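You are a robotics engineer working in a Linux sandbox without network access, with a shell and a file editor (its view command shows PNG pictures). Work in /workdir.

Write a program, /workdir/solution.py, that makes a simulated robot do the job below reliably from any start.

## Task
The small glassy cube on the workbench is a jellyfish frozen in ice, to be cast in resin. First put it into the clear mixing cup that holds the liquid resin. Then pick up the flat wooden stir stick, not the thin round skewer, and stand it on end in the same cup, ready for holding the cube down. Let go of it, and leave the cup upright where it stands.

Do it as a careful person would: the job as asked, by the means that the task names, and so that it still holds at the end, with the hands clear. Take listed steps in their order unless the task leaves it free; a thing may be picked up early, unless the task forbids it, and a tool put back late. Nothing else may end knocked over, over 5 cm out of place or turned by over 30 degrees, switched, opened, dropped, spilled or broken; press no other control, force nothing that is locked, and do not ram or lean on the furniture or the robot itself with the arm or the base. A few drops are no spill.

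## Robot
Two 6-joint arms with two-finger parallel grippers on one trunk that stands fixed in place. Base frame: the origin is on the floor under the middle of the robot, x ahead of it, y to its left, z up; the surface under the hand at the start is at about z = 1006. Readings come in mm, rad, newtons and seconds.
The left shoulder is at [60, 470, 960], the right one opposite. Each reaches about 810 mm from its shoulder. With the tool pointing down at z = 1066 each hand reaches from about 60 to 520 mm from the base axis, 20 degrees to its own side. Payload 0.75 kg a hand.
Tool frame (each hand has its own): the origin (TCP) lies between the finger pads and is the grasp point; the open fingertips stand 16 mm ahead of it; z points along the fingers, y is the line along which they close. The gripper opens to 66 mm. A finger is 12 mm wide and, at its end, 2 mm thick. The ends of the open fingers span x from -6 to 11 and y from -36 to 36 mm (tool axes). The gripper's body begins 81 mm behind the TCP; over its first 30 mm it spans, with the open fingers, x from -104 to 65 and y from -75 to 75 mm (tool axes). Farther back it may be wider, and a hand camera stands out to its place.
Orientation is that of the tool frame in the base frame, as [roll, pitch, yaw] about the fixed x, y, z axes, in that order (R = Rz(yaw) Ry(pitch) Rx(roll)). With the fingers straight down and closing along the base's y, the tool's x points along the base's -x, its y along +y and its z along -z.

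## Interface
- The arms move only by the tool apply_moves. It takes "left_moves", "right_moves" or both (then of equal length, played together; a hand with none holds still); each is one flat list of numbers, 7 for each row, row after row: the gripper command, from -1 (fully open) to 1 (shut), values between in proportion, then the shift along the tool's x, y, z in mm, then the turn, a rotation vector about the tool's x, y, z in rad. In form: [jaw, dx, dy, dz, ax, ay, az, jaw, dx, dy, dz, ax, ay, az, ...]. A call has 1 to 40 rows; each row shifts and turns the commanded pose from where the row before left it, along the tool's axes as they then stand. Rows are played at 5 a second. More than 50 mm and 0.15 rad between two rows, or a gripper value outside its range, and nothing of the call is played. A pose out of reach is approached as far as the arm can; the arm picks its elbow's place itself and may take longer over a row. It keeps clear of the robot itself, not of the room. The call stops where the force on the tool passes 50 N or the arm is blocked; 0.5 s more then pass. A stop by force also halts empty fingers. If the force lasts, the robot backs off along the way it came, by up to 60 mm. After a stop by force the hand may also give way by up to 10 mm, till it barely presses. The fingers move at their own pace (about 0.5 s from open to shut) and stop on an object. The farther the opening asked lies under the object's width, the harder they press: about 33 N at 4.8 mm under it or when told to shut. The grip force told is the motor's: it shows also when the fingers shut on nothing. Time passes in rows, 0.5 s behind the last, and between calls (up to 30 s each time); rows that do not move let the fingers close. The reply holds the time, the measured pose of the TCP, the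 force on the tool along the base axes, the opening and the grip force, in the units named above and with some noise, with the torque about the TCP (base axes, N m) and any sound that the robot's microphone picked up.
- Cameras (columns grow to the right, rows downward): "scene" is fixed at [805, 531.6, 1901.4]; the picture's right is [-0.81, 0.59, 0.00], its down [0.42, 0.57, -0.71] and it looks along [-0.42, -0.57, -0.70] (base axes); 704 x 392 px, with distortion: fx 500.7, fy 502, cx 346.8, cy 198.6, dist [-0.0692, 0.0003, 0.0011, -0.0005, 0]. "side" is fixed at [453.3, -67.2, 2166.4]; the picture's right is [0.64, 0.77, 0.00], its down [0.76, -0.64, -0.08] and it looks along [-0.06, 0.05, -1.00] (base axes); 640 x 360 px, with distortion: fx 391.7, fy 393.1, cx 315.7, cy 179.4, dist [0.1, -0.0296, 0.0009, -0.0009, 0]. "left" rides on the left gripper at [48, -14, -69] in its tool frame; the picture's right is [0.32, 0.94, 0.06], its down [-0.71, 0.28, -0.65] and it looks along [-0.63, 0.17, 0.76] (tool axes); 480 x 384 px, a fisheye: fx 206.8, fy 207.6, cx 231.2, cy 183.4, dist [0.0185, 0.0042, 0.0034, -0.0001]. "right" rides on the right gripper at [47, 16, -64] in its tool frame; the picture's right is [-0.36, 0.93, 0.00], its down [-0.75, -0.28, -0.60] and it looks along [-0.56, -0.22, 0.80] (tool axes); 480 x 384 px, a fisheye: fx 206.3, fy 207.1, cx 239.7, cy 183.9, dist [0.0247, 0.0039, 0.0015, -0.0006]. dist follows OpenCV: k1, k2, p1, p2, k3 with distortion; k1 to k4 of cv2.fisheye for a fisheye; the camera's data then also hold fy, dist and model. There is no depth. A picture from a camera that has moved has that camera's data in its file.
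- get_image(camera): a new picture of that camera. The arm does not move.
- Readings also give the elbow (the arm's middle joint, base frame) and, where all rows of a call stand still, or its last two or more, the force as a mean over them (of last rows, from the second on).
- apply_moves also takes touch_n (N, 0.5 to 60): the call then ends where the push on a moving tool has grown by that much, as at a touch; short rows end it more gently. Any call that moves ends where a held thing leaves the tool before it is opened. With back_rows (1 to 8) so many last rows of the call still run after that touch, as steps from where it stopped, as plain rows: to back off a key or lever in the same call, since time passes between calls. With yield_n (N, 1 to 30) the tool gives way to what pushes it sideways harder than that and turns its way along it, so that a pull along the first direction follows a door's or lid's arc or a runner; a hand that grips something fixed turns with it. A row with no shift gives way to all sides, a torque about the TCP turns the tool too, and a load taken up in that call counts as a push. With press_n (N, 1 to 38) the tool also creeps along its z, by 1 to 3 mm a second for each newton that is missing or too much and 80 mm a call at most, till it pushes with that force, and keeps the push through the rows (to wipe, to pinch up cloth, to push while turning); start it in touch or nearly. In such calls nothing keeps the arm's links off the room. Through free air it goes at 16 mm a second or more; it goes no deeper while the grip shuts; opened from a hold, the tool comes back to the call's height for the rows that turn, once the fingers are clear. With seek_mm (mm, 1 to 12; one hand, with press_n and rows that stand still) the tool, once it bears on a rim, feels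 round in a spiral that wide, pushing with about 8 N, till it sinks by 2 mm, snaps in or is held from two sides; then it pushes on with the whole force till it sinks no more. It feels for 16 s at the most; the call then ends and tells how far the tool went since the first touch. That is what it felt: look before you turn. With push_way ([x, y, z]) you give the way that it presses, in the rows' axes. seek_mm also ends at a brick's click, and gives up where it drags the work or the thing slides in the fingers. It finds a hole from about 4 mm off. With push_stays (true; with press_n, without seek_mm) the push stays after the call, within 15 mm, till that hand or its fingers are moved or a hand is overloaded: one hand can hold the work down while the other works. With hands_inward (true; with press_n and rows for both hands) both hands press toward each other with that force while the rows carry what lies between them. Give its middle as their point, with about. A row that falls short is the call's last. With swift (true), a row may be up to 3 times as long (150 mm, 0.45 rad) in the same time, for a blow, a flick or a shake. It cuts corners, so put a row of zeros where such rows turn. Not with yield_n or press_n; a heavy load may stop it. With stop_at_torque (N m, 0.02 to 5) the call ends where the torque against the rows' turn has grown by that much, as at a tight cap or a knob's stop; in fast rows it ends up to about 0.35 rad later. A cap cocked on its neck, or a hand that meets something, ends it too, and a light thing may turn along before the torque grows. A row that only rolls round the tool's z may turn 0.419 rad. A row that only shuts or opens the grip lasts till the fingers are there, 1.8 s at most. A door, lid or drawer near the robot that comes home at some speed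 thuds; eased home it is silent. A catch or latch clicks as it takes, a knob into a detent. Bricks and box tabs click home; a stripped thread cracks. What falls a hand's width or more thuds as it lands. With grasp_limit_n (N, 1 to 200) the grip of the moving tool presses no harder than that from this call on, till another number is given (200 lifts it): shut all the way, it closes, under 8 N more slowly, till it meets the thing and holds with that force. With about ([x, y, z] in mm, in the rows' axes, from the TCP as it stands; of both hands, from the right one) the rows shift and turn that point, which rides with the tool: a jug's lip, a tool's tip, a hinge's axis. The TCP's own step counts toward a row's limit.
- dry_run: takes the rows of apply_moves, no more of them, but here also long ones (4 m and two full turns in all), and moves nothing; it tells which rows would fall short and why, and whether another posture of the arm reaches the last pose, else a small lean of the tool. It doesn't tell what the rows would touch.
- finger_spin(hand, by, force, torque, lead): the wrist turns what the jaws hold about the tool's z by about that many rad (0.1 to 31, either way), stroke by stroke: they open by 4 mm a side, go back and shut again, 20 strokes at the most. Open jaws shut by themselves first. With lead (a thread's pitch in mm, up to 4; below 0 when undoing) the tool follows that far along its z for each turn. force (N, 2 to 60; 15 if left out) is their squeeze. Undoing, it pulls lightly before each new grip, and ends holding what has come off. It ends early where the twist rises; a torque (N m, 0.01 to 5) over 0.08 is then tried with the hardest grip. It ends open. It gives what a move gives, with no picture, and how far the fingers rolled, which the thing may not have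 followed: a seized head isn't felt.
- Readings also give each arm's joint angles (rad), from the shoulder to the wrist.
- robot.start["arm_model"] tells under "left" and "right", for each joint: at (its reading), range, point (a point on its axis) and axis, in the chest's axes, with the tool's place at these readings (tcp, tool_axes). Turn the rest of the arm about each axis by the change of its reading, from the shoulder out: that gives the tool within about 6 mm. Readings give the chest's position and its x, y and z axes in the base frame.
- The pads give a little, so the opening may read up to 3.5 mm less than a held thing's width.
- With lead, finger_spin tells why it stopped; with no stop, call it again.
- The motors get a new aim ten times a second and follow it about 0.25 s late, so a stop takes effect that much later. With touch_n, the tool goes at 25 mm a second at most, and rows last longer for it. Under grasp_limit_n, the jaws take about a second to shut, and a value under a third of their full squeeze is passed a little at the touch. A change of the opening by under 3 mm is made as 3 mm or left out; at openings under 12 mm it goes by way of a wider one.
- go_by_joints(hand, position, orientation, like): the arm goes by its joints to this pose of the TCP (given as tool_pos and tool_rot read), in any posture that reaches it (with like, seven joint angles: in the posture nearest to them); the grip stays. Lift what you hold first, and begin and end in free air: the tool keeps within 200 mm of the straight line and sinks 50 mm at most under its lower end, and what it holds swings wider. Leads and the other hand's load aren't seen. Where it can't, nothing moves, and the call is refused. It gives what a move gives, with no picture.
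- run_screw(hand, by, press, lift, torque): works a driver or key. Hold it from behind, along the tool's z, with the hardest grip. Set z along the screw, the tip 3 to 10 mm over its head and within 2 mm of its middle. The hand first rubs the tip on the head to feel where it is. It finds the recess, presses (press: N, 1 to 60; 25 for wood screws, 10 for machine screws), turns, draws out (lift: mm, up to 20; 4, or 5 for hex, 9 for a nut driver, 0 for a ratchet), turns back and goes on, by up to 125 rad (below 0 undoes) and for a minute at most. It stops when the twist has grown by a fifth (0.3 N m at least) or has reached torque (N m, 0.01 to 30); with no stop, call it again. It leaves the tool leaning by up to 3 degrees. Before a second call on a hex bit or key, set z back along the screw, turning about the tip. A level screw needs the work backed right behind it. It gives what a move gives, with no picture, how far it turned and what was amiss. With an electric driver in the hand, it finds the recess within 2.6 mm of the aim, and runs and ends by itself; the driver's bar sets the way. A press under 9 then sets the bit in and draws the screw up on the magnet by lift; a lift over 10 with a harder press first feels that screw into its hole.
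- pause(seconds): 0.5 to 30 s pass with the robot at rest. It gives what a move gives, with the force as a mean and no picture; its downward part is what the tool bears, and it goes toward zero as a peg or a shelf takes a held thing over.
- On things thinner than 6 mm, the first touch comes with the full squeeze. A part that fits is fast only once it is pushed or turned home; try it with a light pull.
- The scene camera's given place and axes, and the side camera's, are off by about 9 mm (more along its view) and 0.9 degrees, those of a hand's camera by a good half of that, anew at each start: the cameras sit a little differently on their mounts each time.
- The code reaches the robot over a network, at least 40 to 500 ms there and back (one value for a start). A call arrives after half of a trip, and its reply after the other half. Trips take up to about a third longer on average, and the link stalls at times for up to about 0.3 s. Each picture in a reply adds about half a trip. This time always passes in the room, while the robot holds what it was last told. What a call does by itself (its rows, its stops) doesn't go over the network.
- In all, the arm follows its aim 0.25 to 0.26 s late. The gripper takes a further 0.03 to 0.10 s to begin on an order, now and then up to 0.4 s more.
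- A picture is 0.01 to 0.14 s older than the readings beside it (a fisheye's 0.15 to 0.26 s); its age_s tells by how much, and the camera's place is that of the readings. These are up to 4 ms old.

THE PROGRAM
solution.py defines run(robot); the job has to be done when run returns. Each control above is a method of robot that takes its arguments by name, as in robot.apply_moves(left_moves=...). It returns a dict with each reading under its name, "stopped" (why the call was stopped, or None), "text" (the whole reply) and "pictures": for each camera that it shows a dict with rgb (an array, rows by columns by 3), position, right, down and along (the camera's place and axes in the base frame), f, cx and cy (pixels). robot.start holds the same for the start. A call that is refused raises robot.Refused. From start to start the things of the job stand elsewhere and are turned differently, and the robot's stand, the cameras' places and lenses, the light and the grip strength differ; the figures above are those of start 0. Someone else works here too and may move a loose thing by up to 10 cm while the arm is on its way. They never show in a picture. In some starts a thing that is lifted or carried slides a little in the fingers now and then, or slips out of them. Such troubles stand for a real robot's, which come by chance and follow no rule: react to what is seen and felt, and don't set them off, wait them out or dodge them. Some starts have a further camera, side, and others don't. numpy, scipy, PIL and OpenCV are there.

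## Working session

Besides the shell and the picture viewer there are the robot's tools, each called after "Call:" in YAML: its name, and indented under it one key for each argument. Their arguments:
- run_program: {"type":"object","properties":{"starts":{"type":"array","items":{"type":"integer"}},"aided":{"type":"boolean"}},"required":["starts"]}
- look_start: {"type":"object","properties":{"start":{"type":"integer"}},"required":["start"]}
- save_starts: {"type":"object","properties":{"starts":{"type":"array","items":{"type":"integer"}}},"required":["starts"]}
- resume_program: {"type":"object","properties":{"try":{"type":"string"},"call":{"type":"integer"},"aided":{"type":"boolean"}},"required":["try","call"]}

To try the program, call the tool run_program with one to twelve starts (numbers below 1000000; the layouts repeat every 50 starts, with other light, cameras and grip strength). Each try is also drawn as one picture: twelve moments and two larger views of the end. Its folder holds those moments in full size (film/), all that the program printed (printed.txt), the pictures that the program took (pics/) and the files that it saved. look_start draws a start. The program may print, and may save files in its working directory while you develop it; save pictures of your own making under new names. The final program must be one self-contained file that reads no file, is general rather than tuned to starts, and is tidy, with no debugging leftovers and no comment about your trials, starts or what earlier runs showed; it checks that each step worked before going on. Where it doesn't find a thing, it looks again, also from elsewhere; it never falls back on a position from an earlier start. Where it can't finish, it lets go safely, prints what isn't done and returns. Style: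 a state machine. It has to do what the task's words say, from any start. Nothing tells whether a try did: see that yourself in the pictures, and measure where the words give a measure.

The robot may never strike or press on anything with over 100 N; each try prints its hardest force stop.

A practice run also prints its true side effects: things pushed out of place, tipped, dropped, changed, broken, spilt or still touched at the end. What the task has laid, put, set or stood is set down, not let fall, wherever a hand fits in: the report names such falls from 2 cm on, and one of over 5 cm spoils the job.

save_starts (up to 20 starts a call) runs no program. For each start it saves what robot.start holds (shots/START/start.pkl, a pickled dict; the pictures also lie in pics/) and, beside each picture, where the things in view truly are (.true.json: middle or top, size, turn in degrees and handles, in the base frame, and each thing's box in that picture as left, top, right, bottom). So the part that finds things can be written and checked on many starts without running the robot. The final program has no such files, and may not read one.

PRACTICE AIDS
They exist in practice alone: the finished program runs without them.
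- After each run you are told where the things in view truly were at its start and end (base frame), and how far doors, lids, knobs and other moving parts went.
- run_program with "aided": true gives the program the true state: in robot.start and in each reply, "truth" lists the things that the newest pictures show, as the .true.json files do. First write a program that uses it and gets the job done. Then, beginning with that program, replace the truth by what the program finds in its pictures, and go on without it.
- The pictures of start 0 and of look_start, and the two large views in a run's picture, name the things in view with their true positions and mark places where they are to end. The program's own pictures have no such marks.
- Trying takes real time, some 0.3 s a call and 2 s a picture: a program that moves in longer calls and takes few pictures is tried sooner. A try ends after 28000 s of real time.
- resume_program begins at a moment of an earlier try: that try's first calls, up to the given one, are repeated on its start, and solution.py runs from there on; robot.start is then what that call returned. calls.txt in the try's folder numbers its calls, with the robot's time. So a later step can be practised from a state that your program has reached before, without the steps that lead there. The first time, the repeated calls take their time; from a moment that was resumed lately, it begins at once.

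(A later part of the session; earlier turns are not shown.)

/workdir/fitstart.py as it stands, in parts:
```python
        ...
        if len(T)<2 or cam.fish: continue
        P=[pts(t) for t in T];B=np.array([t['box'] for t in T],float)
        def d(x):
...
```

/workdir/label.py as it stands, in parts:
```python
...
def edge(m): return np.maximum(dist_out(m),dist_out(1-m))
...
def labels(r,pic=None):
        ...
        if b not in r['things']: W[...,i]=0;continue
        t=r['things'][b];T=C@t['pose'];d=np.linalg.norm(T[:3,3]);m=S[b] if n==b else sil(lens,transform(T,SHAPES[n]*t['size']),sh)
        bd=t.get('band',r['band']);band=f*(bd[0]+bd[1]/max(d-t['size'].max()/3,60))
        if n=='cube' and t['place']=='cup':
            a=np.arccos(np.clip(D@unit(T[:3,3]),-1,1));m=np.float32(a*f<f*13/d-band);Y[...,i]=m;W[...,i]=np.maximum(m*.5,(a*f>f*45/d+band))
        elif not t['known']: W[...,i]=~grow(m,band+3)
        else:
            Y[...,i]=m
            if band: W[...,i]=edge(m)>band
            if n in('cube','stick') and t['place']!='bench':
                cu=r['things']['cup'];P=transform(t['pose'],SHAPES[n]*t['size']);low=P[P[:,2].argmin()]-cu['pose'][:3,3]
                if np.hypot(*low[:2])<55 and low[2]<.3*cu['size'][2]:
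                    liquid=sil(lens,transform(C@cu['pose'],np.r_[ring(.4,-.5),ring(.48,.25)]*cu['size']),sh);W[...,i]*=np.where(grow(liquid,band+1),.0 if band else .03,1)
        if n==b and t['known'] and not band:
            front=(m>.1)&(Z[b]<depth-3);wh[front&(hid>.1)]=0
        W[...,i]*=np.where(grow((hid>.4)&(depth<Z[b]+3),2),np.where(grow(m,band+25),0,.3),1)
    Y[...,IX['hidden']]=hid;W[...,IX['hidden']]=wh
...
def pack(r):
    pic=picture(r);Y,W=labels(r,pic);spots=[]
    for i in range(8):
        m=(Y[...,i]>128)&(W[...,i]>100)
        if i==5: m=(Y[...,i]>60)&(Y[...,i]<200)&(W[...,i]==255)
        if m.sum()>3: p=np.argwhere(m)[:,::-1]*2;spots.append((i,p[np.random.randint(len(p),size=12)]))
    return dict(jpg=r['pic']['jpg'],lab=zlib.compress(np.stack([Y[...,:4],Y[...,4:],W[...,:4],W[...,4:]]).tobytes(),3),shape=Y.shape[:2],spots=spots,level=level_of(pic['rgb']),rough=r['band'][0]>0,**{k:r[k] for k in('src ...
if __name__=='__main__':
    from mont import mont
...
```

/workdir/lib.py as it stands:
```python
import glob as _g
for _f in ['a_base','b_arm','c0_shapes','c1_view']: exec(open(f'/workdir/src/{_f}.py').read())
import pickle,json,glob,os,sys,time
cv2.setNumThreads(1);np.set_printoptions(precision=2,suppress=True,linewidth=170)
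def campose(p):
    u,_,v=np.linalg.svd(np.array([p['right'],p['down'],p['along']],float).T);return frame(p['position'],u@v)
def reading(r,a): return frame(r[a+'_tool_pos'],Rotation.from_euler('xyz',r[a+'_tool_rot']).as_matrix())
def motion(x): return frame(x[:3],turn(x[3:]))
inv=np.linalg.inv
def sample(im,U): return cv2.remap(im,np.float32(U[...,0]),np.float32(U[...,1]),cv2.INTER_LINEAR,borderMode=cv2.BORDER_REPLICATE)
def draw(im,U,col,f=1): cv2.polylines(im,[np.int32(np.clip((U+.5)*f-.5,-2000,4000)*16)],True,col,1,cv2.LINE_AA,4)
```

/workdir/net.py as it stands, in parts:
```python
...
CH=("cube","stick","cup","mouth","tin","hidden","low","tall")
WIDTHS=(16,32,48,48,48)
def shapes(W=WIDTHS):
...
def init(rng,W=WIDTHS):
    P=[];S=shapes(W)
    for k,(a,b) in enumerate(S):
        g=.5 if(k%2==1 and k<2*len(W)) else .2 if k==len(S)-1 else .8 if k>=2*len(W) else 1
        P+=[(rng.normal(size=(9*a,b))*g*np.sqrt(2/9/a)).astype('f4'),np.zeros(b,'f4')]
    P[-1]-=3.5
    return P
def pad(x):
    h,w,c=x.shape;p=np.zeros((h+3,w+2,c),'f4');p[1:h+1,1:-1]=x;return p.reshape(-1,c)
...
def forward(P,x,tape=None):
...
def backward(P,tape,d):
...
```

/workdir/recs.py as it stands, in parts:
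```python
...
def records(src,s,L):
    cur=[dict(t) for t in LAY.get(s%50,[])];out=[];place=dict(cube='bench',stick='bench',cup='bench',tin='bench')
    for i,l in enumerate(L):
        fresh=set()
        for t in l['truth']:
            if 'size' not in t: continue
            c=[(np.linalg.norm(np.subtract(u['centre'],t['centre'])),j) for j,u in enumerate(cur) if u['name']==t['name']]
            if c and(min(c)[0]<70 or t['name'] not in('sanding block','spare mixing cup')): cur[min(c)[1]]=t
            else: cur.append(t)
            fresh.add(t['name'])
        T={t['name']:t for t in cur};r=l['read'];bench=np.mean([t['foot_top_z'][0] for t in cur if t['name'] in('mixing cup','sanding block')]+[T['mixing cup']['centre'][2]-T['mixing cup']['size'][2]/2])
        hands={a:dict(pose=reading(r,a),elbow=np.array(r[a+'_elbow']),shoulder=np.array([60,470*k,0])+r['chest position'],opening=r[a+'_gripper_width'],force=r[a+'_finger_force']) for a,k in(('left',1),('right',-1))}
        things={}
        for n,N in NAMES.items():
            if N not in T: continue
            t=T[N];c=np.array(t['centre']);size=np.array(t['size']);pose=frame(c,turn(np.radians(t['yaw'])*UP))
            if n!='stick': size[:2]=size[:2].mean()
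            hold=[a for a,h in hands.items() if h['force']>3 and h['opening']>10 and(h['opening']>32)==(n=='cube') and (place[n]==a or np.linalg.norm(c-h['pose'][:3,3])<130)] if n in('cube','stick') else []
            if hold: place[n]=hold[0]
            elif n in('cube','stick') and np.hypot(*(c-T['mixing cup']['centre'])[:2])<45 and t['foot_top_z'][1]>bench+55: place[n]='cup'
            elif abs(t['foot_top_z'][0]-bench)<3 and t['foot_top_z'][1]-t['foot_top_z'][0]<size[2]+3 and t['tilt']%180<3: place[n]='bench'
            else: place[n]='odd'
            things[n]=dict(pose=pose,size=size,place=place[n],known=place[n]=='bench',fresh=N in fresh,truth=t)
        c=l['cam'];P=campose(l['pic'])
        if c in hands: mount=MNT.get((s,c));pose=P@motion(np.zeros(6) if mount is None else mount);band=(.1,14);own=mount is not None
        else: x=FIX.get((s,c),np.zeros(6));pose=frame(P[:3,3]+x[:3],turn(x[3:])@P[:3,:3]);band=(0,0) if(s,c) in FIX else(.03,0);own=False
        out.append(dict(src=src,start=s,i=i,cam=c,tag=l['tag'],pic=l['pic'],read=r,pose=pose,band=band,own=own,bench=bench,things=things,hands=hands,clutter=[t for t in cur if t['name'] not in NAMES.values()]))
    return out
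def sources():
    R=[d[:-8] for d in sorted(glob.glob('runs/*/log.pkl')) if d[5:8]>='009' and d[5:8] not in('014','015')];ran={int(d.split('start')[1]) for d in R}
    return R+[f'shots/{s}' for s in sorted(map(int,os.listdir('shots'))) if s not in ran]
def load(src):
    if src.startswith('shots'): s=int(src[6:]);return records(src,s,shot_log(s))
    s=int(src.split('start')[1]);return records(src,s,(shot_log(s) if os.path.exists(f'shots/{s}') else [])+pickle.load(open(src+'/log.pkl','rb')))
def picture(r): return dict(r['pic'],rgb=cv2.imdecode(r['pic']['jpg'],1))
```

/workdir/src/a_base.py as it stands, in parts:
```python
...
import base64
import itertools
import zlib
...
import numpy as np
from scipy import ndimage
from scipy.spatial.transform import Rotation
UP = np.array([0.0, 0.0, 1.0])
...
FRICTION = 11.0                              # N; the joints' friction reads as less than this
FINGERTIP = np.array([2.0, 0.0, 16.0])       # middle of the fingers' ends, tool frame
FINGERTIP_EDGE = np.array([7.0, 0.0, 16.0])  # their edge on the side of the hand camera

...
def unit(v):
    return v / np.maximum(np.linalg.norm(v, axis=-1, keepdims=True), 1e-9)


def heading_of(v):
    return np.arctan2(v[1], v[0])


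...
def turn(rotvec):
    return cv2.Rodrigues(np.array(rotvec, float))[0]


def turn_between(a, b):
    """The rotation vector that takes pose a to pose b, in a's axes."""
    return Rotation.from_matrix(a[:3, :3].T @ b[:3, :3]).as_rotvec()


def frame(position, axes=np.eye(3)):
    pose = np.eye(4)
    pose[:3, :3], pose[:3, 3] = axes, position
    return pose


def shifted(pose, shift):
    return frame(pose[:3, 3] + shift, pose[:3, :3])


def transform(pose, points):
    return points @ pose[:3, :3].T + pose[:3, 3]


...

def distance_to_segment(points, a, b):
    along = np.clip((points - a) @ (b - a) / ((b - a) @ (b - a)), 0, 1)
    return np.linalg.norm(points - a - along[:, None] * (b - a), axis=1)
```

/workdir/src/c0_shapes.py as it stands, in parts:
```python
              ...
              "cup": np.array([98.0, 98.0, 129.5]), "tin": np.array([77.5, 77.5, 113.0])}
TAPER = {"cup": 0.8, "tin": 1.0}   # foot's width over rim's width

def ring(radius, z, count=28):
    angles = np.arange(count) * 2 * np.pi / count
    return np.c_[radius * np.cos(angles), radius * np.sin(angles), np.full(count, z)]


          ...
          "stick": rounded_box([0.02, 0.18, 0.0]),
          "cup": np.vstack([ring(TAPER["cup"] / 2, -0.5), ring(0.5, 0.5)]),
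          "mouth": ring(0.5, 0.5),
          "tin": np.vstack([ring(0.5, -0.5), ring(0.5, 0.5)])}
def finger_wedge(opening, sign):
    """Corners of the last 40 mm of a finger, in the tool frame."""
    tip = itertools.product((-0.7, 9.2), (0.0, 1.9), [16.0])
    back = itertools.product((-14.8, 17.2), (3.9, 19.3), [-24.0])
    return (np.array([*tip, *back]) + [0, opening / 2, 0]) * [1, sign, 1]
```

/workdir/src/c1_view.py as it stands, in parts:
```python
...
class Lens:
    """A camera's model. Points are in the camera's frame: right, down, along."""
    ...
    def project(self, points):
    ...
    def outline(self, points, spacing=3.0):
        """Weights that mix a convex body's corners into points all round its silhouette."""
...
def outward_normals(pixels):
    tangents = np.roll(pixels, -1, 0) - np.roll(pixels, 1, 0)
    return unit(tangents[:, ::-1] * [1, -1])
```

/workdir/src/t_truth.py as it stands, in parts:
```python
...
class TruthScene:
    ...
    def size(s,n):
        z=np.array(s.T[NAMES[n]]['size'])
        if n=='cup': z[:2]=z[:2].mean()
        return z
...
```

View /workdir/v/a.png

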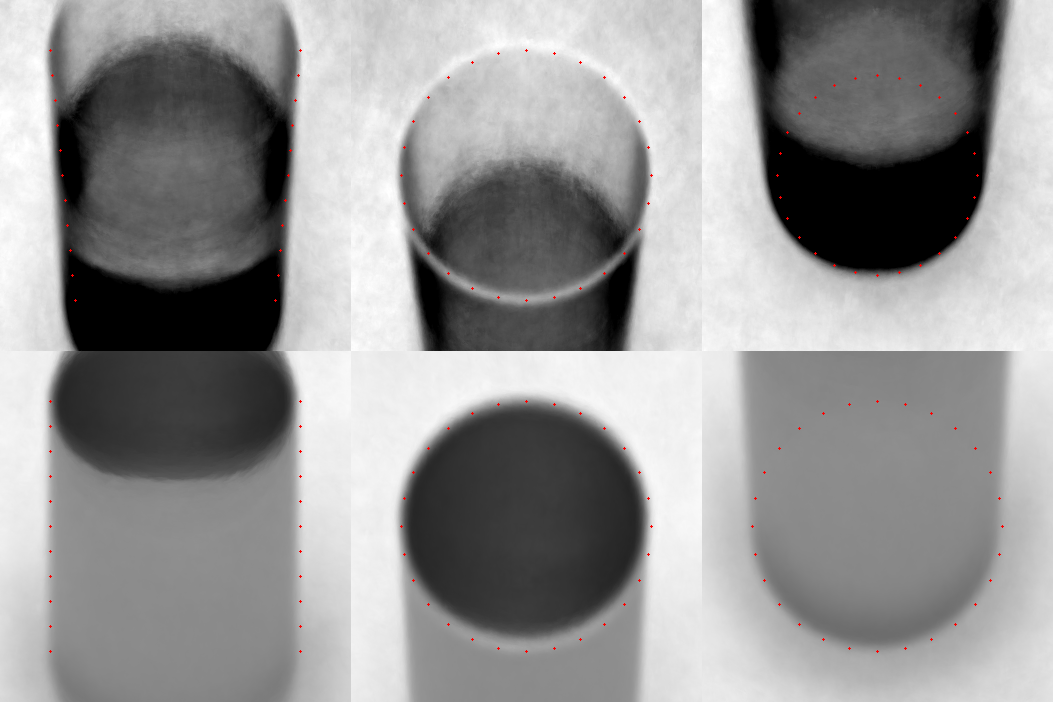

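```bash
cd /workdir && cat > env.sh <<'E'
export OPENBLAS_NUM_THREADS=1 MALLOC_MMAP_THRESHOLD_=100000000 MALLOC_TRIM_THRESHOLD_=200000000
E
. ./env.sh; sed -i "s/B=np.array(\[t\['box'\] for t in T\],float)/B=np.array([t['box'] for t in T],float)-.45/" fitstart.py && python fitstart.py > /dev/null && python - <<'E'
s=open('src/c0_shapes.py').read()
s=s.replace('TAPER = {"cup": 0.8,','TAPER = {"cup": 0.84,')
s=s.replace('np.vstack([ring(TAPER["cup"] / 2, -0.5), ring(0.5, 0.5)])','np.vstack([ring(0.415, -0.49), ring(0.515, 0.495)])').replace('"mouth": ring(0.5, 0.5)','"mouth": ring(0.515, 0.495)')
open('src/c0_shapes.py','w').write(s)
s=open('recs.py').read()
s=s.replace("out=[];place=","out=[];held={};place=")
s=s.replace("""fresh=N in fresh,truth=t)
""","""fresh=N in fresh,truth=t)
            if hold and out:
                H=hands[hold[0]]['pose'];c=transform(inv(H),c)
                if n=='stick':
                    d=unit((c-[7,0,15])*[1,0,1]);held[n]=frame(c*[1,0,1],np.array([d,[0,1,0],np.cross(d,[0,1,0])]).T) if N in fresh else held[n]
                elif out[-1]['things'][n]['place']!=place[n]:
                    z=unit(H[2,:3]*[1,0,1]);held[n]=frame(transform(inv(out[-1]['hands'][hold[0]]['pose']),out[-1]['things'][n]['pose'][:3,3])*[1,0,1],np.array([np.cross([0,1,0],z),[0,1,0],z]).T)
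                things[n].update(pose=H@held[n],known=True,band=(.06,10) if l['cam'] in hands else(.002,12))
""")
s=s.replace("band=(.1,14)","band=(.06,10)")
open('recs.py','w').write(s)
s=open('label.py').read()
s=s.replace("if band: W[...,i]=edge(m)>band","if band: W[...,i]=np.where(edge(m)>band,1,.03+.03*m)")
open('label.py','w').write(s)
s=open('net.py').read().replace("WIDTHS=(16,","WIDTHS=(32,");open('net.py','w').write(s)
E
mkdir -p data nets && cat > pack0.py <<'E'
from label import *
from multiprocessing import Pool
def job(src):
    pickle.dump([pack(r) for r in load(src)],open('data/'+src.replace('/','_')+'.pkl','wb'))
if __name__=='__main__':
    with Pool(2) as p: p.map(job,sources(),1)
E
cat > train.py <<'E'
"""python train.py OUT STEPS LR [INIT]"""
from lib import *
import net,multiprocessing as mp
out,steps,lr=sys.argv[1],int(sys.argv[2]),float(sys.argv[3]);S=224;B=5;ZOOM=float(os.environ.get('ZOOM',1.6));HOLD=eval(os.environ.get('HOLD','()'))
D=[d for f in sorted(glob.glob('data/*.pkl')) for d in pickle.load(open(f,'rb')) if d['start']%50 not in HOLD]
import collections
cnt=collections.Counter((d['src'],d['cam'],d['tag'] if d['cam'][0]!='s' else '') for d in D)
pw=np.array([(2.2 if d['cam'][0]=='s' else 1)*(.6 if d['rough'] else 1)/cnt[d['src'],d['cam'],d['tag'] if d['cam'][0]!='s' else '']**.3 for d in D]);pw=np.cumsum(pw/pw.sum())
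P=pickle.load(open(sys.argv[4],'rb')) if len(sys.argv)>4 else net.init(np.random.default_rng(0))
N=sum(p.size for p in P);sh=lambda n:np.frombuffer(mp.RawArray('f',n),'f4')
def views(buf):
    o=np.cumsum([0]+[p.size for p in P]);return [buf[a:b].reshape(p.shape) for a,b,p in zip(o,o[1:],P)]
buf=sh(N);buf[:]=np.concatenate([p.ravel() for p in P]);P=views(buf);GB=[sh(N),sh(N)];G=[views(g) for g in GB];bar=mp.Barrier(2)
CW=np.float32([2,2,1,1.3,.7,.6,.5,.5]);SP=np.array([1.3,1.5,.6,.8,.4,.6,.5,.5])
def crop(rng):
    d=D[min(np.searchsorted(pw,rng.random()),len(D)-1)];h,w=d['shape'];im=cv2.imdecode(d['jpg'],1);L=np.frombuffer(zlib.decompress(d['lab']),'u1').reshape(4,h,w,4)
    z=np.exp(rng.uniform(np.log(.75),np.log(ZOOM if d['cam'][0]=='s' else 1.3))) if rng.random()<.7 else rng.uniform(.92,1.08)
    if d['spots'] and rng.random()<.8:
        p=SP[[i for i,_ in d['spots']]];c=d['spots'][rng.choice(len(p),p=p/p.sum())][1][rng.integers(12)]+rng.uniform(-70,70,2)/z
    else: c=rng.uniform([50,50],[2*w-50,2*h-50])
    a=rng.uniform(-np.pi,np.pi) if rng.random()<.6 else rng.normal(0,.3);plain=rng.random()<.15
    if plain: z=1;a=np.pi/2*rng.integers(4)*(rng.random()<.5);c=np.round(c/2)*2-.5
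    A=np.array([[np.cos(a),-np.sin(a)],[np.sin(a),np.cos(a)]])*[rng.choice([-1,1]),1]/z
    if not plain: A=A+rng.normal(0,.025,(2,2))
    t=c-A@np.full(2,(S-1)/2);fl=cv2.INTER_LINEAR|cv2.WARP_INVERSE_MAP
    x=cv2.warpAffine(im,np.c_[A,t],(S,S),flags=fl).astype('f4');M=np.c_[A,(t+A@[.5,.5]-.5)/2];L=[cv2.warpAffine(l,M,(S//2,S//2),flags=fl) for l in L]
    Y=np.concatenate(L[:2],2).astype('f4')/255;W=np.concatenate(L[2:],2).astype('f4')/255
    u=rng.random()
    if u<.25: x=cv2.GaussianBlur(x,(0,0),rng.uniform(.4,1.))
    elif u<.5: x=cv2.addWeighted(x,1.7,cv2.GaussianBlur(x,(0,0),1),-.7,0)
    if rng.random()<.6: n=NOISE[rng.integers(len(NOISE)-x.size):][:x.size].reshape(x.shape);x+=np.float32(rng.uniform(0,4))*n
    s=np.exp(rng.normal(0,.18));C=(s*np.eye(3)+(1-s)/3+rng.normal(0,.015,(3,3)))*np.exp(rng.normal(0,.05,(3,1))+rng.normal(0,.2))/d['level']
    x=cv2.log(np.maximum(cv2.transform(x,np.float32(C)),0)+np.float32(.2*np.exp(rng.normal(0,.12))))*np.float32(1.5*np.exp(rng.normal(0,.13)))
    return x,Y,W
NOISE=np.random.default_rng(1).normal(size=2000000).astype('f4')
def ortho(X):
    X=X/(np.linalg.norm(X)+1e-12)
    for _ in range(5): A=X.T@X;X=X@(3.4445*np.eye(len(A),dtype='f4')-4.775*A+2.0315*A@A)
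    return X
def work(k):
    rng=np.random.default_rng();mine=[i for i in range(len(P)) if(i//2)%2==k];M={i:0*P[i] for i in mine};V={i:0*P[i] for i in mine};t0=time.time();st=np.zeros((3,8));gn=None
    for it in range(steps):
        GB[k][:]=0
        for b in range(B):
            x,Y,W=crop(rng);tp=[];z=net.forward(P,x,tp);p=1/(1+np.exp(-np.clip(z,-16,16)));e=(p-Y)*W
            near=cv2.blur(cv2.dilate(np.minimum(Y,1-Y),None),(7,7));dz=e*(.35+3*near)*(CW/(S*S/40));g=net.backward(P,tp,dz)
            n=np.sqrt(sum(float((a*a).sum()) for a in g));gn=n if gn is None else .99*gn+.01*min(n,3*gn)
            for a,c in zip(G[k],g): a+=c*np.float32(min(1,3*gn/(n+1e-9)))
            if b==0: st+=np.array([np.ones(Y.size//8,'f4')@q.reshape(-1,8) for q in(np.minimum(p,Y)*W,np.maximum(p,Y)*W,e*e)])
        bar.wait();r=lr*min(1,(it+1)/150,(1-it/steps)/.6+.01)
        for i in mine:
            g=G[0][i]+G[1][i]
            if g.ndim==2 and i<len(P)-2: M[i]=.93*M[i]+g;P[i]*=np.float32(1-r*.03);P[i]-=np.float32(r)*ortho(g+.93*M[i])
            else: M[i]=.9*M[i]+.1*g;V[i]=.99*V[i]+.01*g*g;P[i]-=np.float32(r*.15)*M[i]/(np.sqrt(V[i]/(1-.99**(it+1)))+1e-9)
        bar.wait()
        if k==0 and((it+1)%(steps//20)==0 or it==steps-1):
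            print(it+1,int(time.time()-t0),'IoU',(100*st[0]/st[1]).round(1),'sq',(st[2]/(steps//20)).round(1),flush=True);st*=0;pickle.dump([p.copy() for p in P],open(out,'wb'))
print(len(D),'pictures',N,'weights',flush=True);q=mp.Process(target=work,args=(1,),daemon=True);q.start();work(0)
E
time python pack0.py && du -sh data && python label.py runs/012_start16 0,42,51,10,26,52 && (ZOOM=3.5 nohup python train.py nets/r1.pkl 8000 0.012 > train1.log 2>&1 &) ; sleep 100; cat train1.log
```

```text
451M	data
0.5051252841949463
3692 pictures 204472 weights
400 49 IoU [ 5.5  7.7 17.5 10.5  5.4 29.8 22.6  2.4] sq [ 52.4  55.6 348.5 225.8 123.8 283.9  89.1  59.6]
800 98 IoU [15.8 36.8 40.7 26.8 22.6 36.8 35.   7.9] sq [ 39.   28.4 186.  163.3 107.4 237.2  67.   57.6]
real	1m48.983s
user	3m34.653s
sys	0m0.530s
```

View /workdir/v/a.png

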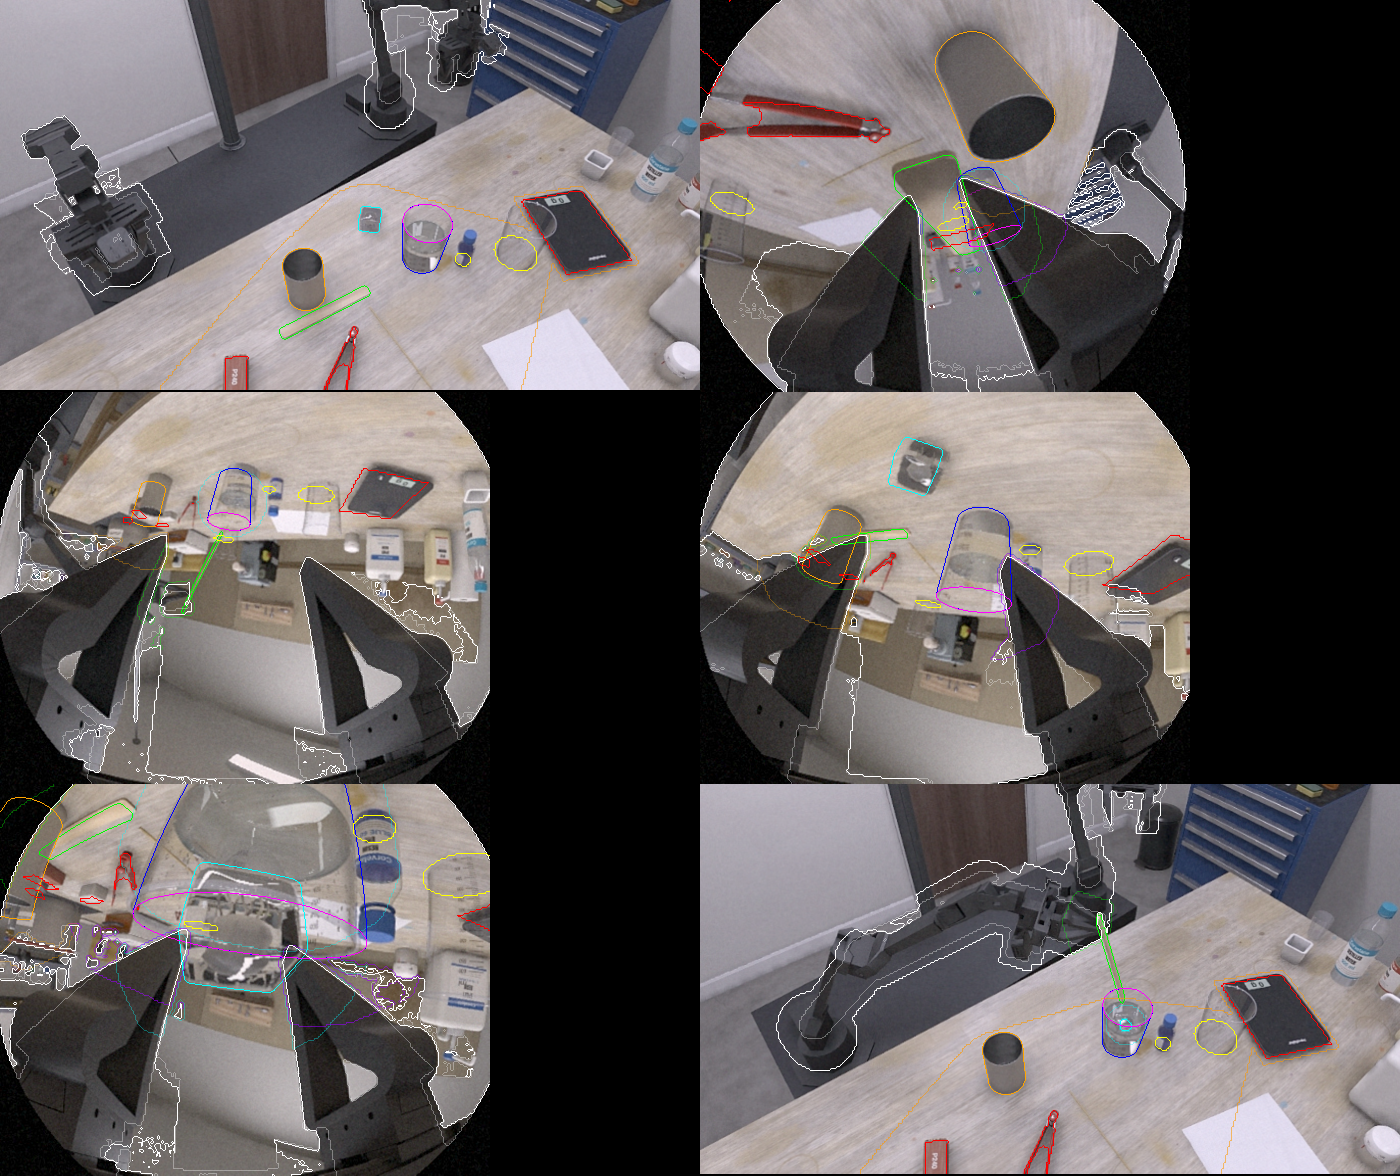

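```bash
cd /workdir
cat >> src/c1_view.py <<'E'
class Segmenter:
    """A small U-Net. For each channel it gives a mask at half the picture's resolution.

    The things' masks are whole silhouettes, grown by MARGIN; "mouth" is the cup's opening;
    "hidden" is the robot and the fisheye's black border; "low" and "tall" are the
    footprints of other things, FOOTPRINT_HEIGHT above the bench.
    """

    CHANNELS = ("cube", "stick", "cup", "mouth", "tin", "hidden", "low", "tall")
    WIDTHS = (32, 32, 48, 48, 48)
    MARGIN = 1.0   # px
    FOOTPRINT_HEIGHT = 15.0

    def __init__(self):
        widths = self.WIDTHS
        chain = [12, *np.repeat(widths, 2), *widths[-3::-1], widths[0], len(self.CHANNELS)]
        data, self.layers = io.BytesIO(zlib.decompress(base64.b64decode(WEIGHTS))), []
        for inputs, outputs in zip(chain, chain[1:]):
            scale, bias = np.frombuffer(data.read(8 * outputs), "<f4").reshape(2, outputs)
            kernel = np.frombuffer(data.read(9 * inputs * outputs), np.int8).reshape(3, 3, inputs, outputs)
            self.layers.append((kernel * scale, bias))

    def masks(self, rgb):
        layers = iter(self.layers)

        def convolve(x, least=0):
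            kernel, bias = next(layers)
            padded = np.pad(x, ((1, 1), (1, 1), (0, 0)))
            return np.maximum(bias + sum(padded[i:i + len(x), j:j + x.shape[1]] @ kernel[i, j]
                                         for i, j in np.ndindex(3, 3)), least)

        def resize(x, factor):
            return cv2.resize(x, None, fx=factor, fy=factor)

        rows, columns, _ = rgb.shape
        x = np.pad(rgb, ((0, -rows % 32), (0, -columns % 32), (0, 0)))
        x = np.float32(1.5 * np.log(x / max(np.percentile(rgb[::4, ::4], 80), 20) + 0.2))
        x, skips = np.dstack([x[i::2, j::2] for i, j in np.ndindex(2, 2)]), []
        for _ in self.WIDTHS:
            x = convolve(resize(x, 0.5) if skips else x)
            x = x + convolve(x)
            skips.append(x)
        for skip in skips[-2::-1]:
            x = convolve(resize(x, 2) + skip)
        chances = 1 / (1 + np.exp(-convolve(x, least=-20)[:rows // 2, :columns // 2]))
        return dict(zip(self.CHANNELS, cv2.split(chances)))


class View:
    """What the network sees in one picture. Positions in it are full-size pixels."""

    def __init__(self, camera, picture, masks):
        self.camera, self.lens, self.masks = camera, Lens(picture), masks
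        axes = np.transpose([picture["right"], picture["down"], picture["along"]])
        self.pose = frame(picture["position"], Rotation.from_matrix(axes).as_matrix())
        masks["clear"] = np.float32(ndimage.binary_erosion(masks["hidden"] < 0.4, iterations=2))

    def read(self, channel, pixels):
        """A mask's values at a two-dimensional array of positions."""
        return cv2.remap(self.masks[channel], np.float32(pixels / 2 - 0.25), None, cv2.INTER_LINEAR)

    def filled(self, outline, border=0):
        corners = (outline + 0.2 * outward_normals(outline)) / 2 - 0.25 + border
        canvas = np.zeros(np.add(self.masks["clear"].shape, 2 * border), np.float32)
        return cv2.fillPoly(canvas, [np.int32(np.round(16 * corners))], 1.0, shift=4)

    def compare(self, channel, outline):
        """The share of a silhouette that is in clear view, and how well the mask overlaps that part."""
        expected = self.filled(outline) * self.masks["clear"]
        seen = self.masks[channel] * self.masks["clear"] * cv2.dilate(expected, np.ones((21, 21)))
        share = min(4 * expected.sum() / max(cv2.contourArea(np.float32(outline)), 60), 1.0)
        return share, np.minimum(expected, seen).sum() / max(np.maximum(expected, seen).sum(), 10)

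    def best_shift(self, channel, outline, covariance, reach=24):
        """The shift that lays a silhouette on its mask, given how uncertain its position is."""
        gain = np.pad((2 * self.masks[channel] - 0.8) * self.masks["clear"], 2 * reach)
        template = self.filled(outline, reach)
        x, y, width, height = cv2.boundingRect(np.uint8(template))
        if width == 0:
            return np.zeros(2)
        score = cv2.matchTemplate(gain[y:y + height + 2 * reach, x:x + width + 2 * reach],
                                  template[y:y + height, x:x + width], cv2.TM_CCORR).ravel()
        shifts = 2.0 * np.mgrid[-reach:reach + 1, -reach:reach + 1][::-1].reshape(2, -1).T
        oddness = (shifts @ np.linalg.inv(covariance + 4 * np.eye(2)) * shifts).sum(1)
        return shifts[np.argmax(score / max(score.max(), 10) - 0.02 * oddness)]

    def edges(self, channel, outline, normals, reach):
        """How far along each normal the mask's nearest edge lies (inf if none), and its steepness."""
        steps = np.arange(-reach, reach + 1.0)
        rays = outline[:, None] + (steps[:, None] + Segmenter.MARGIN) * normals[:, None]
        profile = self.read(channel, rays)
        drop = np.maximum(-np.diff(profile), 1e-3)
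        crossed = (profile[:, :-1] >= 0.5) & (profile[:, 1:] < 0.5)
        if channel != "hidden":
            clear = self.read("clear", rays) > 0.9
            crossed &= clear[:, 1:] & clear[:, [reach]]
        offsets = np.where(crossed, steps[:-1] + (profile[:, :-1] - 0.5) / drop, np.inf)
        nearest = np.arange(len(outline)), np.abs(offsets).argmin(1)
        return offsets[nearest], drop[nearest]


E
sed -i 's/^import itertools/import io\nimport itertools/' src/a_base.py; cat train1.log
```

```text
3692 pictures 204472 weights
400 49 IoU [ 5.5  7.7 17.5 10.5  5.4 29.8 22.6  2.4] sq [ 52.4  55.6 348.5 225.8 123.8 283.9  89.1  59.6]
800 98 IoU [15.8 36.8 40.7 26.8 22.6 36.8 35.   7.9] sq [ 39.   28.4 186.  163.3 107.4 237.2  67.   57.6]
1200 144 IoU [25.2 43.3 55.6 43.6 41.1 45.3 41.9 13.6] sq [ 31.1  18.  128.3 119.6  42.6 196.5  40.8  44.1]
```

```bash
cd /workdir && cat > src/c2_scene.py <<'E'
# ---------------------------------------------------------------- estimation

Measurement = namedtuple("Measurement", "values slopes noise")   # values = slopes @ unknowns + noise
Outline = namedtuple("Outline", "channel pixels slopes usable pixels_per_mm")
Fit = namedtuple("Fit", "filter measurement share overlap")


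class Filter:
    """A Kalman filter over named groups of unknowns."""

    def __init__(self, spreads):
        ends = np.cumsum([len(spread) for spread in spreads.values()])
        self.slots = dict(zip(spreads, np.split(np.arange(ends[-1]), ends)))
        self.mean = np.zeros(ends[-1])
        self.covariance = np.diag(np.concatenate(list(spreads.values())) ** 2.0)
        self.strain = 0.0     # how far the last update moved the mean, in squared deviations
        self.surprise = 0.0   # -2 log of the last measurement's likelihood

    def __getitem__(self, group):
        return self.mean[self.slots[group]]

    def __setitem__(self, group, values):
        self.mean[self.slots[group]] = values

    def copy(self):
        twin = copy.copy(self)
        twin.mean, twin.covariance = self.mean.copy(), self.covariance.copy()
        return twin

    def drift(self, group, spread, keep=1.0):
        """Keep this share of a group's values, and let them change by about spread."""
        slot = self.slots[group]
        self.mean[slot] *= keep
        self.covariance[slot] *= keep
        self.covariance[:, slot] *= keep
        self.covariance[slot, slot] += np.square(spread)

    def linearise(self, function, groups):
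        """The value of a function of the mean, and its slopes with respect to these groups."""
        value = function()
        slopes = np.zeros((*value.shape, len(self.mean)))
        for i in np.concatenate([self.slots[group] for group in groups]):
            if self.covariance[i, i] > 0:
                self.mean[i] += 1e-4
                slopes[..., i] = (function() - value) / 1e-4
                self.mean[i] -= 1e-4
        return value, slopes

    def updated(self, measurement):
        values, slopes, noise = measurement
        cross = slopes @ self.covariance
        root = np.linalg.cholesky(cross @ slopes.T + noise)
        white = linalg.solve_triangular(root, np.c_[values - slopes @ self.mean, cross], lower=True)
        miss, gain = white[:, 0], white[:, 1:]
        result = self.copy()
        result.mean += miss @ gain
        result.covariance -= gain.T @ gain
        result.strain = linalg.solve_triangular(root.T, miss) @ slopes @ (miss @ gain)
        result.surprise = miss @ miss + 2 * np.log(root.diagonal()).sum()
        return result


class Scene:
    """What is known about the bench, the things, the cameras and the hands.

    A thing's place is "bench", "cup" or the name of the hand that holds it. Its unknowns, like
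    those of a camera or a hand, are a shift and a rotation vector.
    """

    # How a thing may suddenly move: pushed about on the bench, or sliding between the fingers.
    PUSHED = np.array([40.0, 40.0, 0, 0, 0, 0.4])
    SLID = np.array([7.0, 0, 7.0, 0.02, 0.25, 0.02])
    HAND_ERROR = np.array([6.0, 6.0, 6.0, 0.025, 0.025, 0.025])
    SYMMETRY = {"cube": np.pi / 2, "stick": np.pi}

    def __init__(self, arms, cameras):
        self.arms = arms
        spreads = {"bench": [40.0], "scale": [0.05]}
        for name in USUAL_SIZE:
            spreads.update({name: np.zeros(6), name + " size": [0.012, 0.012, 0.015]})
        for name in cameras:
            spreads[name + " camera"] = (0.65 if name in arms else 1.0) * np.array([5, 5, 9.5, 0.009, 0.009, 0.009])
        self.filter = Filter({**spreads, **dict.fromkeys(arms, self.HAND_ERROR)})
        self.readings = {name: arm.reading for name, arm in arms.items()}
        self.place, self.axes = {}, {}

    # ---- the estimate

    @property
    def bench(self):
        return self.filter["bench"][0]

    def size(self, name):
        size = USUAL_SIZE[name] * np.exp(self.filter["scale"] + self.filter[name + " size"])
        return size[[0, 0, 2]] if name in TAPER else size

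    def hand(self, name):
        error, reading = self.filter[name], self.readings[name]
        return frame(reading[:3, 3] + error[:3], turn(error[3:]) @ reading[:3, :3])

    def camera(self, view):
        error = self.filter[view.camera + " camera"]
        given = self.hand(view.camera) @ self.arms[view.camera].bracket if view.camera in self.arms else view.pose
        return given @ frame(error[:3], turn(error[3:]))

    def held(self, name):
        """A thing's pose against the hand that holds it."""
        unknowns = self.filter[name]
        return frame(unknowns[:3], np.eye(3) if name in TAPER else turn(unknowns[3:]) @ self.axes[name])

    def pose(self, name):
        if self.place[name] in self.arms:
            return self.hand(self.place[name]) @ self.held(name)
        return shifted(self.held(name), (self.bench + self.size(name)[2] / 2) * UP)

    def put(self, name, place, pose, spread):
        """Start anew with a thing's pose, given against its place."""
        self.place[name], self.axes[name] = place, pose[:3, :3]
        self.filter.drift(name, spread, keep=0)
        self.filter[name] = np.r_[pose[:3, 3], 0, 0, 0]

    def follow_hands(self):
        """The farther a hand has moved since the last look, the more its error has changed."""
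        for name, arm in self.arms.items():
            before, self.readings[name] = self.readings[name], arm.reading
            change = min(0.07 + np.linalg.norm((arm.reading - before)[:3, 3]) / 500
                         + np.linalg.norm(turn_between(before, arm.reading)) / 2.5, 0.7)
            self.filter.drift(name, change * self.HAND_ERROR, keep=np.sqrt(1 - change ** 2))

    # ---- fitting shapes to masks

    def outlines(self, view, name):
        """Where a thing, or the view's own "fingers", should show, and how that depends on the unknowns."""
        groups = {view.camera + " camera"}
        if name == "fingers":
            bodies = [("hidden", finger_wedge(self.arms[view.camera].opening, sign)) for sign in (-1, 1)]
        else:
            bodies = [(channel, SHAPES[channel]) for channel in (("cup", "mouth") if name == "cup" else (name,))]
            groups |= {"bench", "scale", name, name + " size"} | ({view.camera, self.place[name]} & set(self.arms))

        def to_camera():
            body = self.hand(view.camera) if name == "fingers" else self.pose(name) * np.append(self.size(name), 1)
            return np.linalg.solve(self.camera(view), body)

        matrix, slopes = self.filter.linearise(to_camera, groups)
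        for channel, corners in bodies:
            local = view.lens.outline(transform(matrix, corners)) @ corners
            points = transform(matrix, local)
            pixels = view.lens.project(points)
            per_mm = np.stack([view.lens.project(points + step) - pixels for step in np.eye(3) / 100], -1) * 100
            usable = local[:, 2] > (-10 if name == "fingers" else -np.inf)
            yield Outline(channel, pixels, per_mm @ (local @ slopes[:3, :3] + slopes[:3, 3:]).swapaxes(0, 1),
                          usable, view.lens.focal[0] / np.linalg.norm(points, axis=1))

    def silhouette(self, view, name):
        points = transform(np.linalg.solve(self.camera(view), self.pose(name)), SHAPES[name] * self.size(name))
        return view.lens.project(view.lens.outline(points) @ points)

    def rough_measurement(self, view, name, prior):
        """The shift of a thing's whole silhouette onto its mask."""
        outline = next(self.outlines(view, name))
        in_view = view.read("clear", outline.pixels[None])[0] + 1e-3
        slopes = np.average(outline.slopes, axis=0, weights=in_view)
        shift = view.best_shift(name, outline.pixels, slopes @ prior.covariance @ slopes.T)
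        return Measurement(shift + slopes @ self.filter.mean, slopes, np.eye(2))

    def edge_measurement(self, view, name, reach):
        """The distances from a thing's outlines to the edges of its masks, up to reach pixels."""
        parts = []
        for outline in self.outlines(view, name):
            normals = outward_normals(outline.pixels)
            offsets, steepness = view.edges(outline.channel, outline.pixels, normals, reach)
            variances = ((0.13 / steepness) ** 2 + (0.3 * outline.pixels_per_mm) ** 2) * (1 + (3 * offsets / reach) ** 2)
            rows = np.c_[offsets, variances, normals, np.einsum("ni,nij->nj", normals, outline.slopes)]
            parts.append(rows[np.isfinite(offsets) & outline.usable])
        offsets, variances, normals, slopes = np.split(np.vstack(parts), [1, 2, 4], axis=1)
        # Neighbouring points err alike, and a whole mask may be a little shifted, swollen or shrunk.
        noise = np.diag(variances[:, 0]) * max(len(offsets) / 16, 1) + 0.1 * (normals @ normals.T + 1)
        return Measurement(offsets[:, 0] + slopes @ self.filter.mean, slopes, noise) if len(offsets) > 5 else None

    def align(self, view, name, prior):
        """Fit a thing to one view; the estimate itself stays as it is."""
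        estimate, self.filter = self.filter, prior
        if name != "fingers":
            self.filter = prior.updated(self.rough_measurement(view, name, prior))
        for reach in (20, 12, 7, 4, 4):
            measurement = self.edge_measurement(view, name, reach)
            if measurement is None:
                break
            self.filter = prior.updated(measurement)
        quality = (0, 0) if measurement is None else (1, 1) if name == "fingers" else view.compare(name, self.silhouette(view, name))
        fit, self.filter = Fit(self.filter, measurement, *quality), estimate
        return fit

    def from_above(self, view, channel, grid, height):
        """A mask's values at the points of a level grid, this far over the bench."""
        points = np.c_[grid.reshape(-1, 2), np.full(grid.size // 2, self.bench + height)]
        pixels = view.lens.project(transform(np.linalg.inv(self.camera(view)), points)).reshape(grid.shape)
        return view.read(channel, pixels) * view.read("clear", pixels)

    def blob(self, views, name, grid):
        """The strongest sign of a thing on a grid over the bench: its strength, x, y and heading."""
        votes = sum(self.from_above(view, name, grid, self.size(name)[2] / 2) for view in views)
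        smooth = cv2.GaussianBlur(votes, (0, 0), 0.2 * self.size(name)[1] / np.linalg.norm(grid[1, 0] - grid[0, 0]))
        labels, _ = ndimage.label(smooth >= 0.6 * smooth.max(), np.ones((3, 3)))
        points = grid[labels == labels.flat[smooth.argmax()]]
        spread = points - points.mean(0)
        return smooth.max(), *points.mean(0), heading_of(np.linalg.eigh(spread.T @ spread)[1][:, 1])

    def jolts(self, view, name):
        """Guesses at how a thing has moved, if it has."""
        if self.place[name] in self.arms:
            return [np.array([0, 0, 0, 0, pitch, 0]) for pitch in (0, -0.3, 0.3)]
        pose = self.pose(name)
        strength, x, y, heading = self.blob([view], name, pose[:2, 3] + level_grid((-200, -200), (200, 200), 5))
        shift, period = np.array([x, y]) - pose[:2, 3], self.SYMMETRY.get(name, 1)
        angles = {"cube": (-0.4, 0.4), "stick": [(heading - heading_of(pose[:, 0]) + period / 2) % period - period / 2]}
        return [np.r_[shift, 0, 0, 0, angle] for angle in angles.get(name, [0]) if strength > 0.4]

    def track(self, view, name):
        """Update the estimate by one thing in one view. Tells "seen", "moved", "missing" or "unclear"."""
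        steady = self.filter
        share, _ = view.compare(name, self.silhouette(view, name))
        if (view.masks[name] * view.masks["clear"]).max() < 0.5:
            return "missing" if share > 0.7 else "unclear"
        stay, moves = self.align(view, name, steady), []
        for jolt in self.jolts(view, name):
            loose = steady.copy()
            loose.drift(name, self.SLID if self.place[name] in self.arms else self.PUSHED)
            loose[name] += jolt
            moves.append(self.align(view, name, loose))
        move = max(moves, key=lambda fit: fit.overlap, default=None)
        if (move and move.share > 0.35 and move.overlap > max(0.62, stay.overlap - 0.01)
                and np.linalg.norm(move.filter[name] - steady[name]) < 125
                and steady.updated(move.measurement).surprise > move.filter.surprise + 12):
            self.filter = move.filter
            return "moved"
        if stay.overlap > 0.45 and stay.filter.strain < 40:
            self.filter = stay.filter
            return "seen"
        return "missing" if share > 0.7 and stay.overlap < 0.1 else "unclear"


E
sed -i 's/^import io$/import copy\nimport io/; s/^from scipy import ndimage/from scipy import linalg, ndimage/' src/a_base.py
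python - <<'E'
s=open('/workdir/src/a_base.py').read()
s=s.replace('''def distance_to_segment''','''def level_grid(low, high, spacing):
    """The x and y of a grid's points, indexed by x and then by y."""
    return np.stack(np.mgrid[low[0]:high[0]:spacing, low[1]:high[1]:spacing], -1).astype(float)


def distance_to_segment''')
s=s.replace('np.array([2.0, 0.0, 16.0])','np.array([4.3, 0.0, 16.0])').replace('np.array([7.0, 0.0, 16.0])','np.array([9.2, 0.0, 16.0])')
open('/workdir/src/a_base.py','w').write(s)
E
sed -i "s/'c1_view'\]/'c1_view','c2_scene']/" lib.py; sleep 500; cat train1.log
```

```text
3692 pictures 204472 weights
400 49 IoU [ 5.5  7.7 17.5 10.5  5.4 29.8 22.6  2.4] sq [ 52.4  55.6 348.5 225.8 123.8 283.9  89.1  59.6]
800 98 IoU [15.8 36.8 40.7 26.8 22.6 36.8 35.   7.9] sq [ 39.   28.4 186.  163.3 107.4 237.2  67.   57.6]
1200 144 IoU [25.2 43.3 55.6 43.6 41.1 45.3 41.9 13.6] sq [ 31.1  18.  128.3 119.6  42.6 196.5  40.8  44.1]
1600 191 IoU [35.5 48.2 54.4 43.  50.6 44.  45.7 18. ] sq [ 23.3  20.7 126.7 106.   49.9 181.9  58.6  65.5]
2000 239 IoU [43.2 52.1 63.9 51.1 57.9 52.4 54.2 15.8] sq [ 15.3  19.   91.5  91.3  37.  150.1  47.1  51. ]
2400 287 IoU [45.1 53.8 61.9 50.4 54.3 52.  45.5 21.1] sq [ 13.6  10.9  88.   82.4  42.  134.6  54.   42.2]
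2800 336 IoU [54.4 48.6 68.3 59.4 51.9 52.8 49.7 19.1] sq [ 12.   14.   83.1  81.5  44.4 132.4  48.7  44.7]
3200 386 IoU [51.7 51.9 64.  58.4 63.9 55.1 50.4 21.3] sq [ 13.3  17.3 112.   72.5  26.7 137.8  49.1  37.4]
3600 435 IoU [52.8 53.7 71.6 64.  64.5 59.  58.5 23.8] sq [  9.8  15.5  64.7  56.3  27.4 105.7  35.9  33.8]
4000 485 IoU [48.7 61.  71.2 65.1 66.5 57.2 48.9 25.9] sq [ 10.3  13.5  52.8  45.3  31.5 111.6  53.4  44.5]
4400 534 IoU [57.7 57.6 69.6 65.6 67.4 61.5 59.3 30.2] sq [ 16.2  11.2  70.9  46.   16.7 105.6  34.3  44.3]
4800 584 IoU [59.8 52.8 66.2 67.1 64.2 63.2 61.4 26.4] sq [  8.4  10.9  87.4  41.5  20.  106.6  32.3  46.4]
5200 631 IoU [59.4 63.2 76.6 70.7 68.5 64.  59.4 30.7] sq [11.9 13.2 53.5 45.7 24.9 92.4 45.5 30.3]
5600 679 IoU [59.5 70.1 79.5 73.8 73.7 66.  64.5 34.7] sq [16.6  6.3 35.9 34.  18.4 82.1 25.  29.1]
6000 726 IoU [65.  63.  79.9 77.  75.1 67.1 68.3 37.6] sq [ 7.8 11.4 40.7 30.5 14.5 78.  23.3 30.9]
6400 771 IoU [70.9 67.1 78.3 71.6 76.8 70.8 66.5 37.7] sq [ 7.2  6.9 43.9 37.5 17.4 67.1 22.2 35.6]
```

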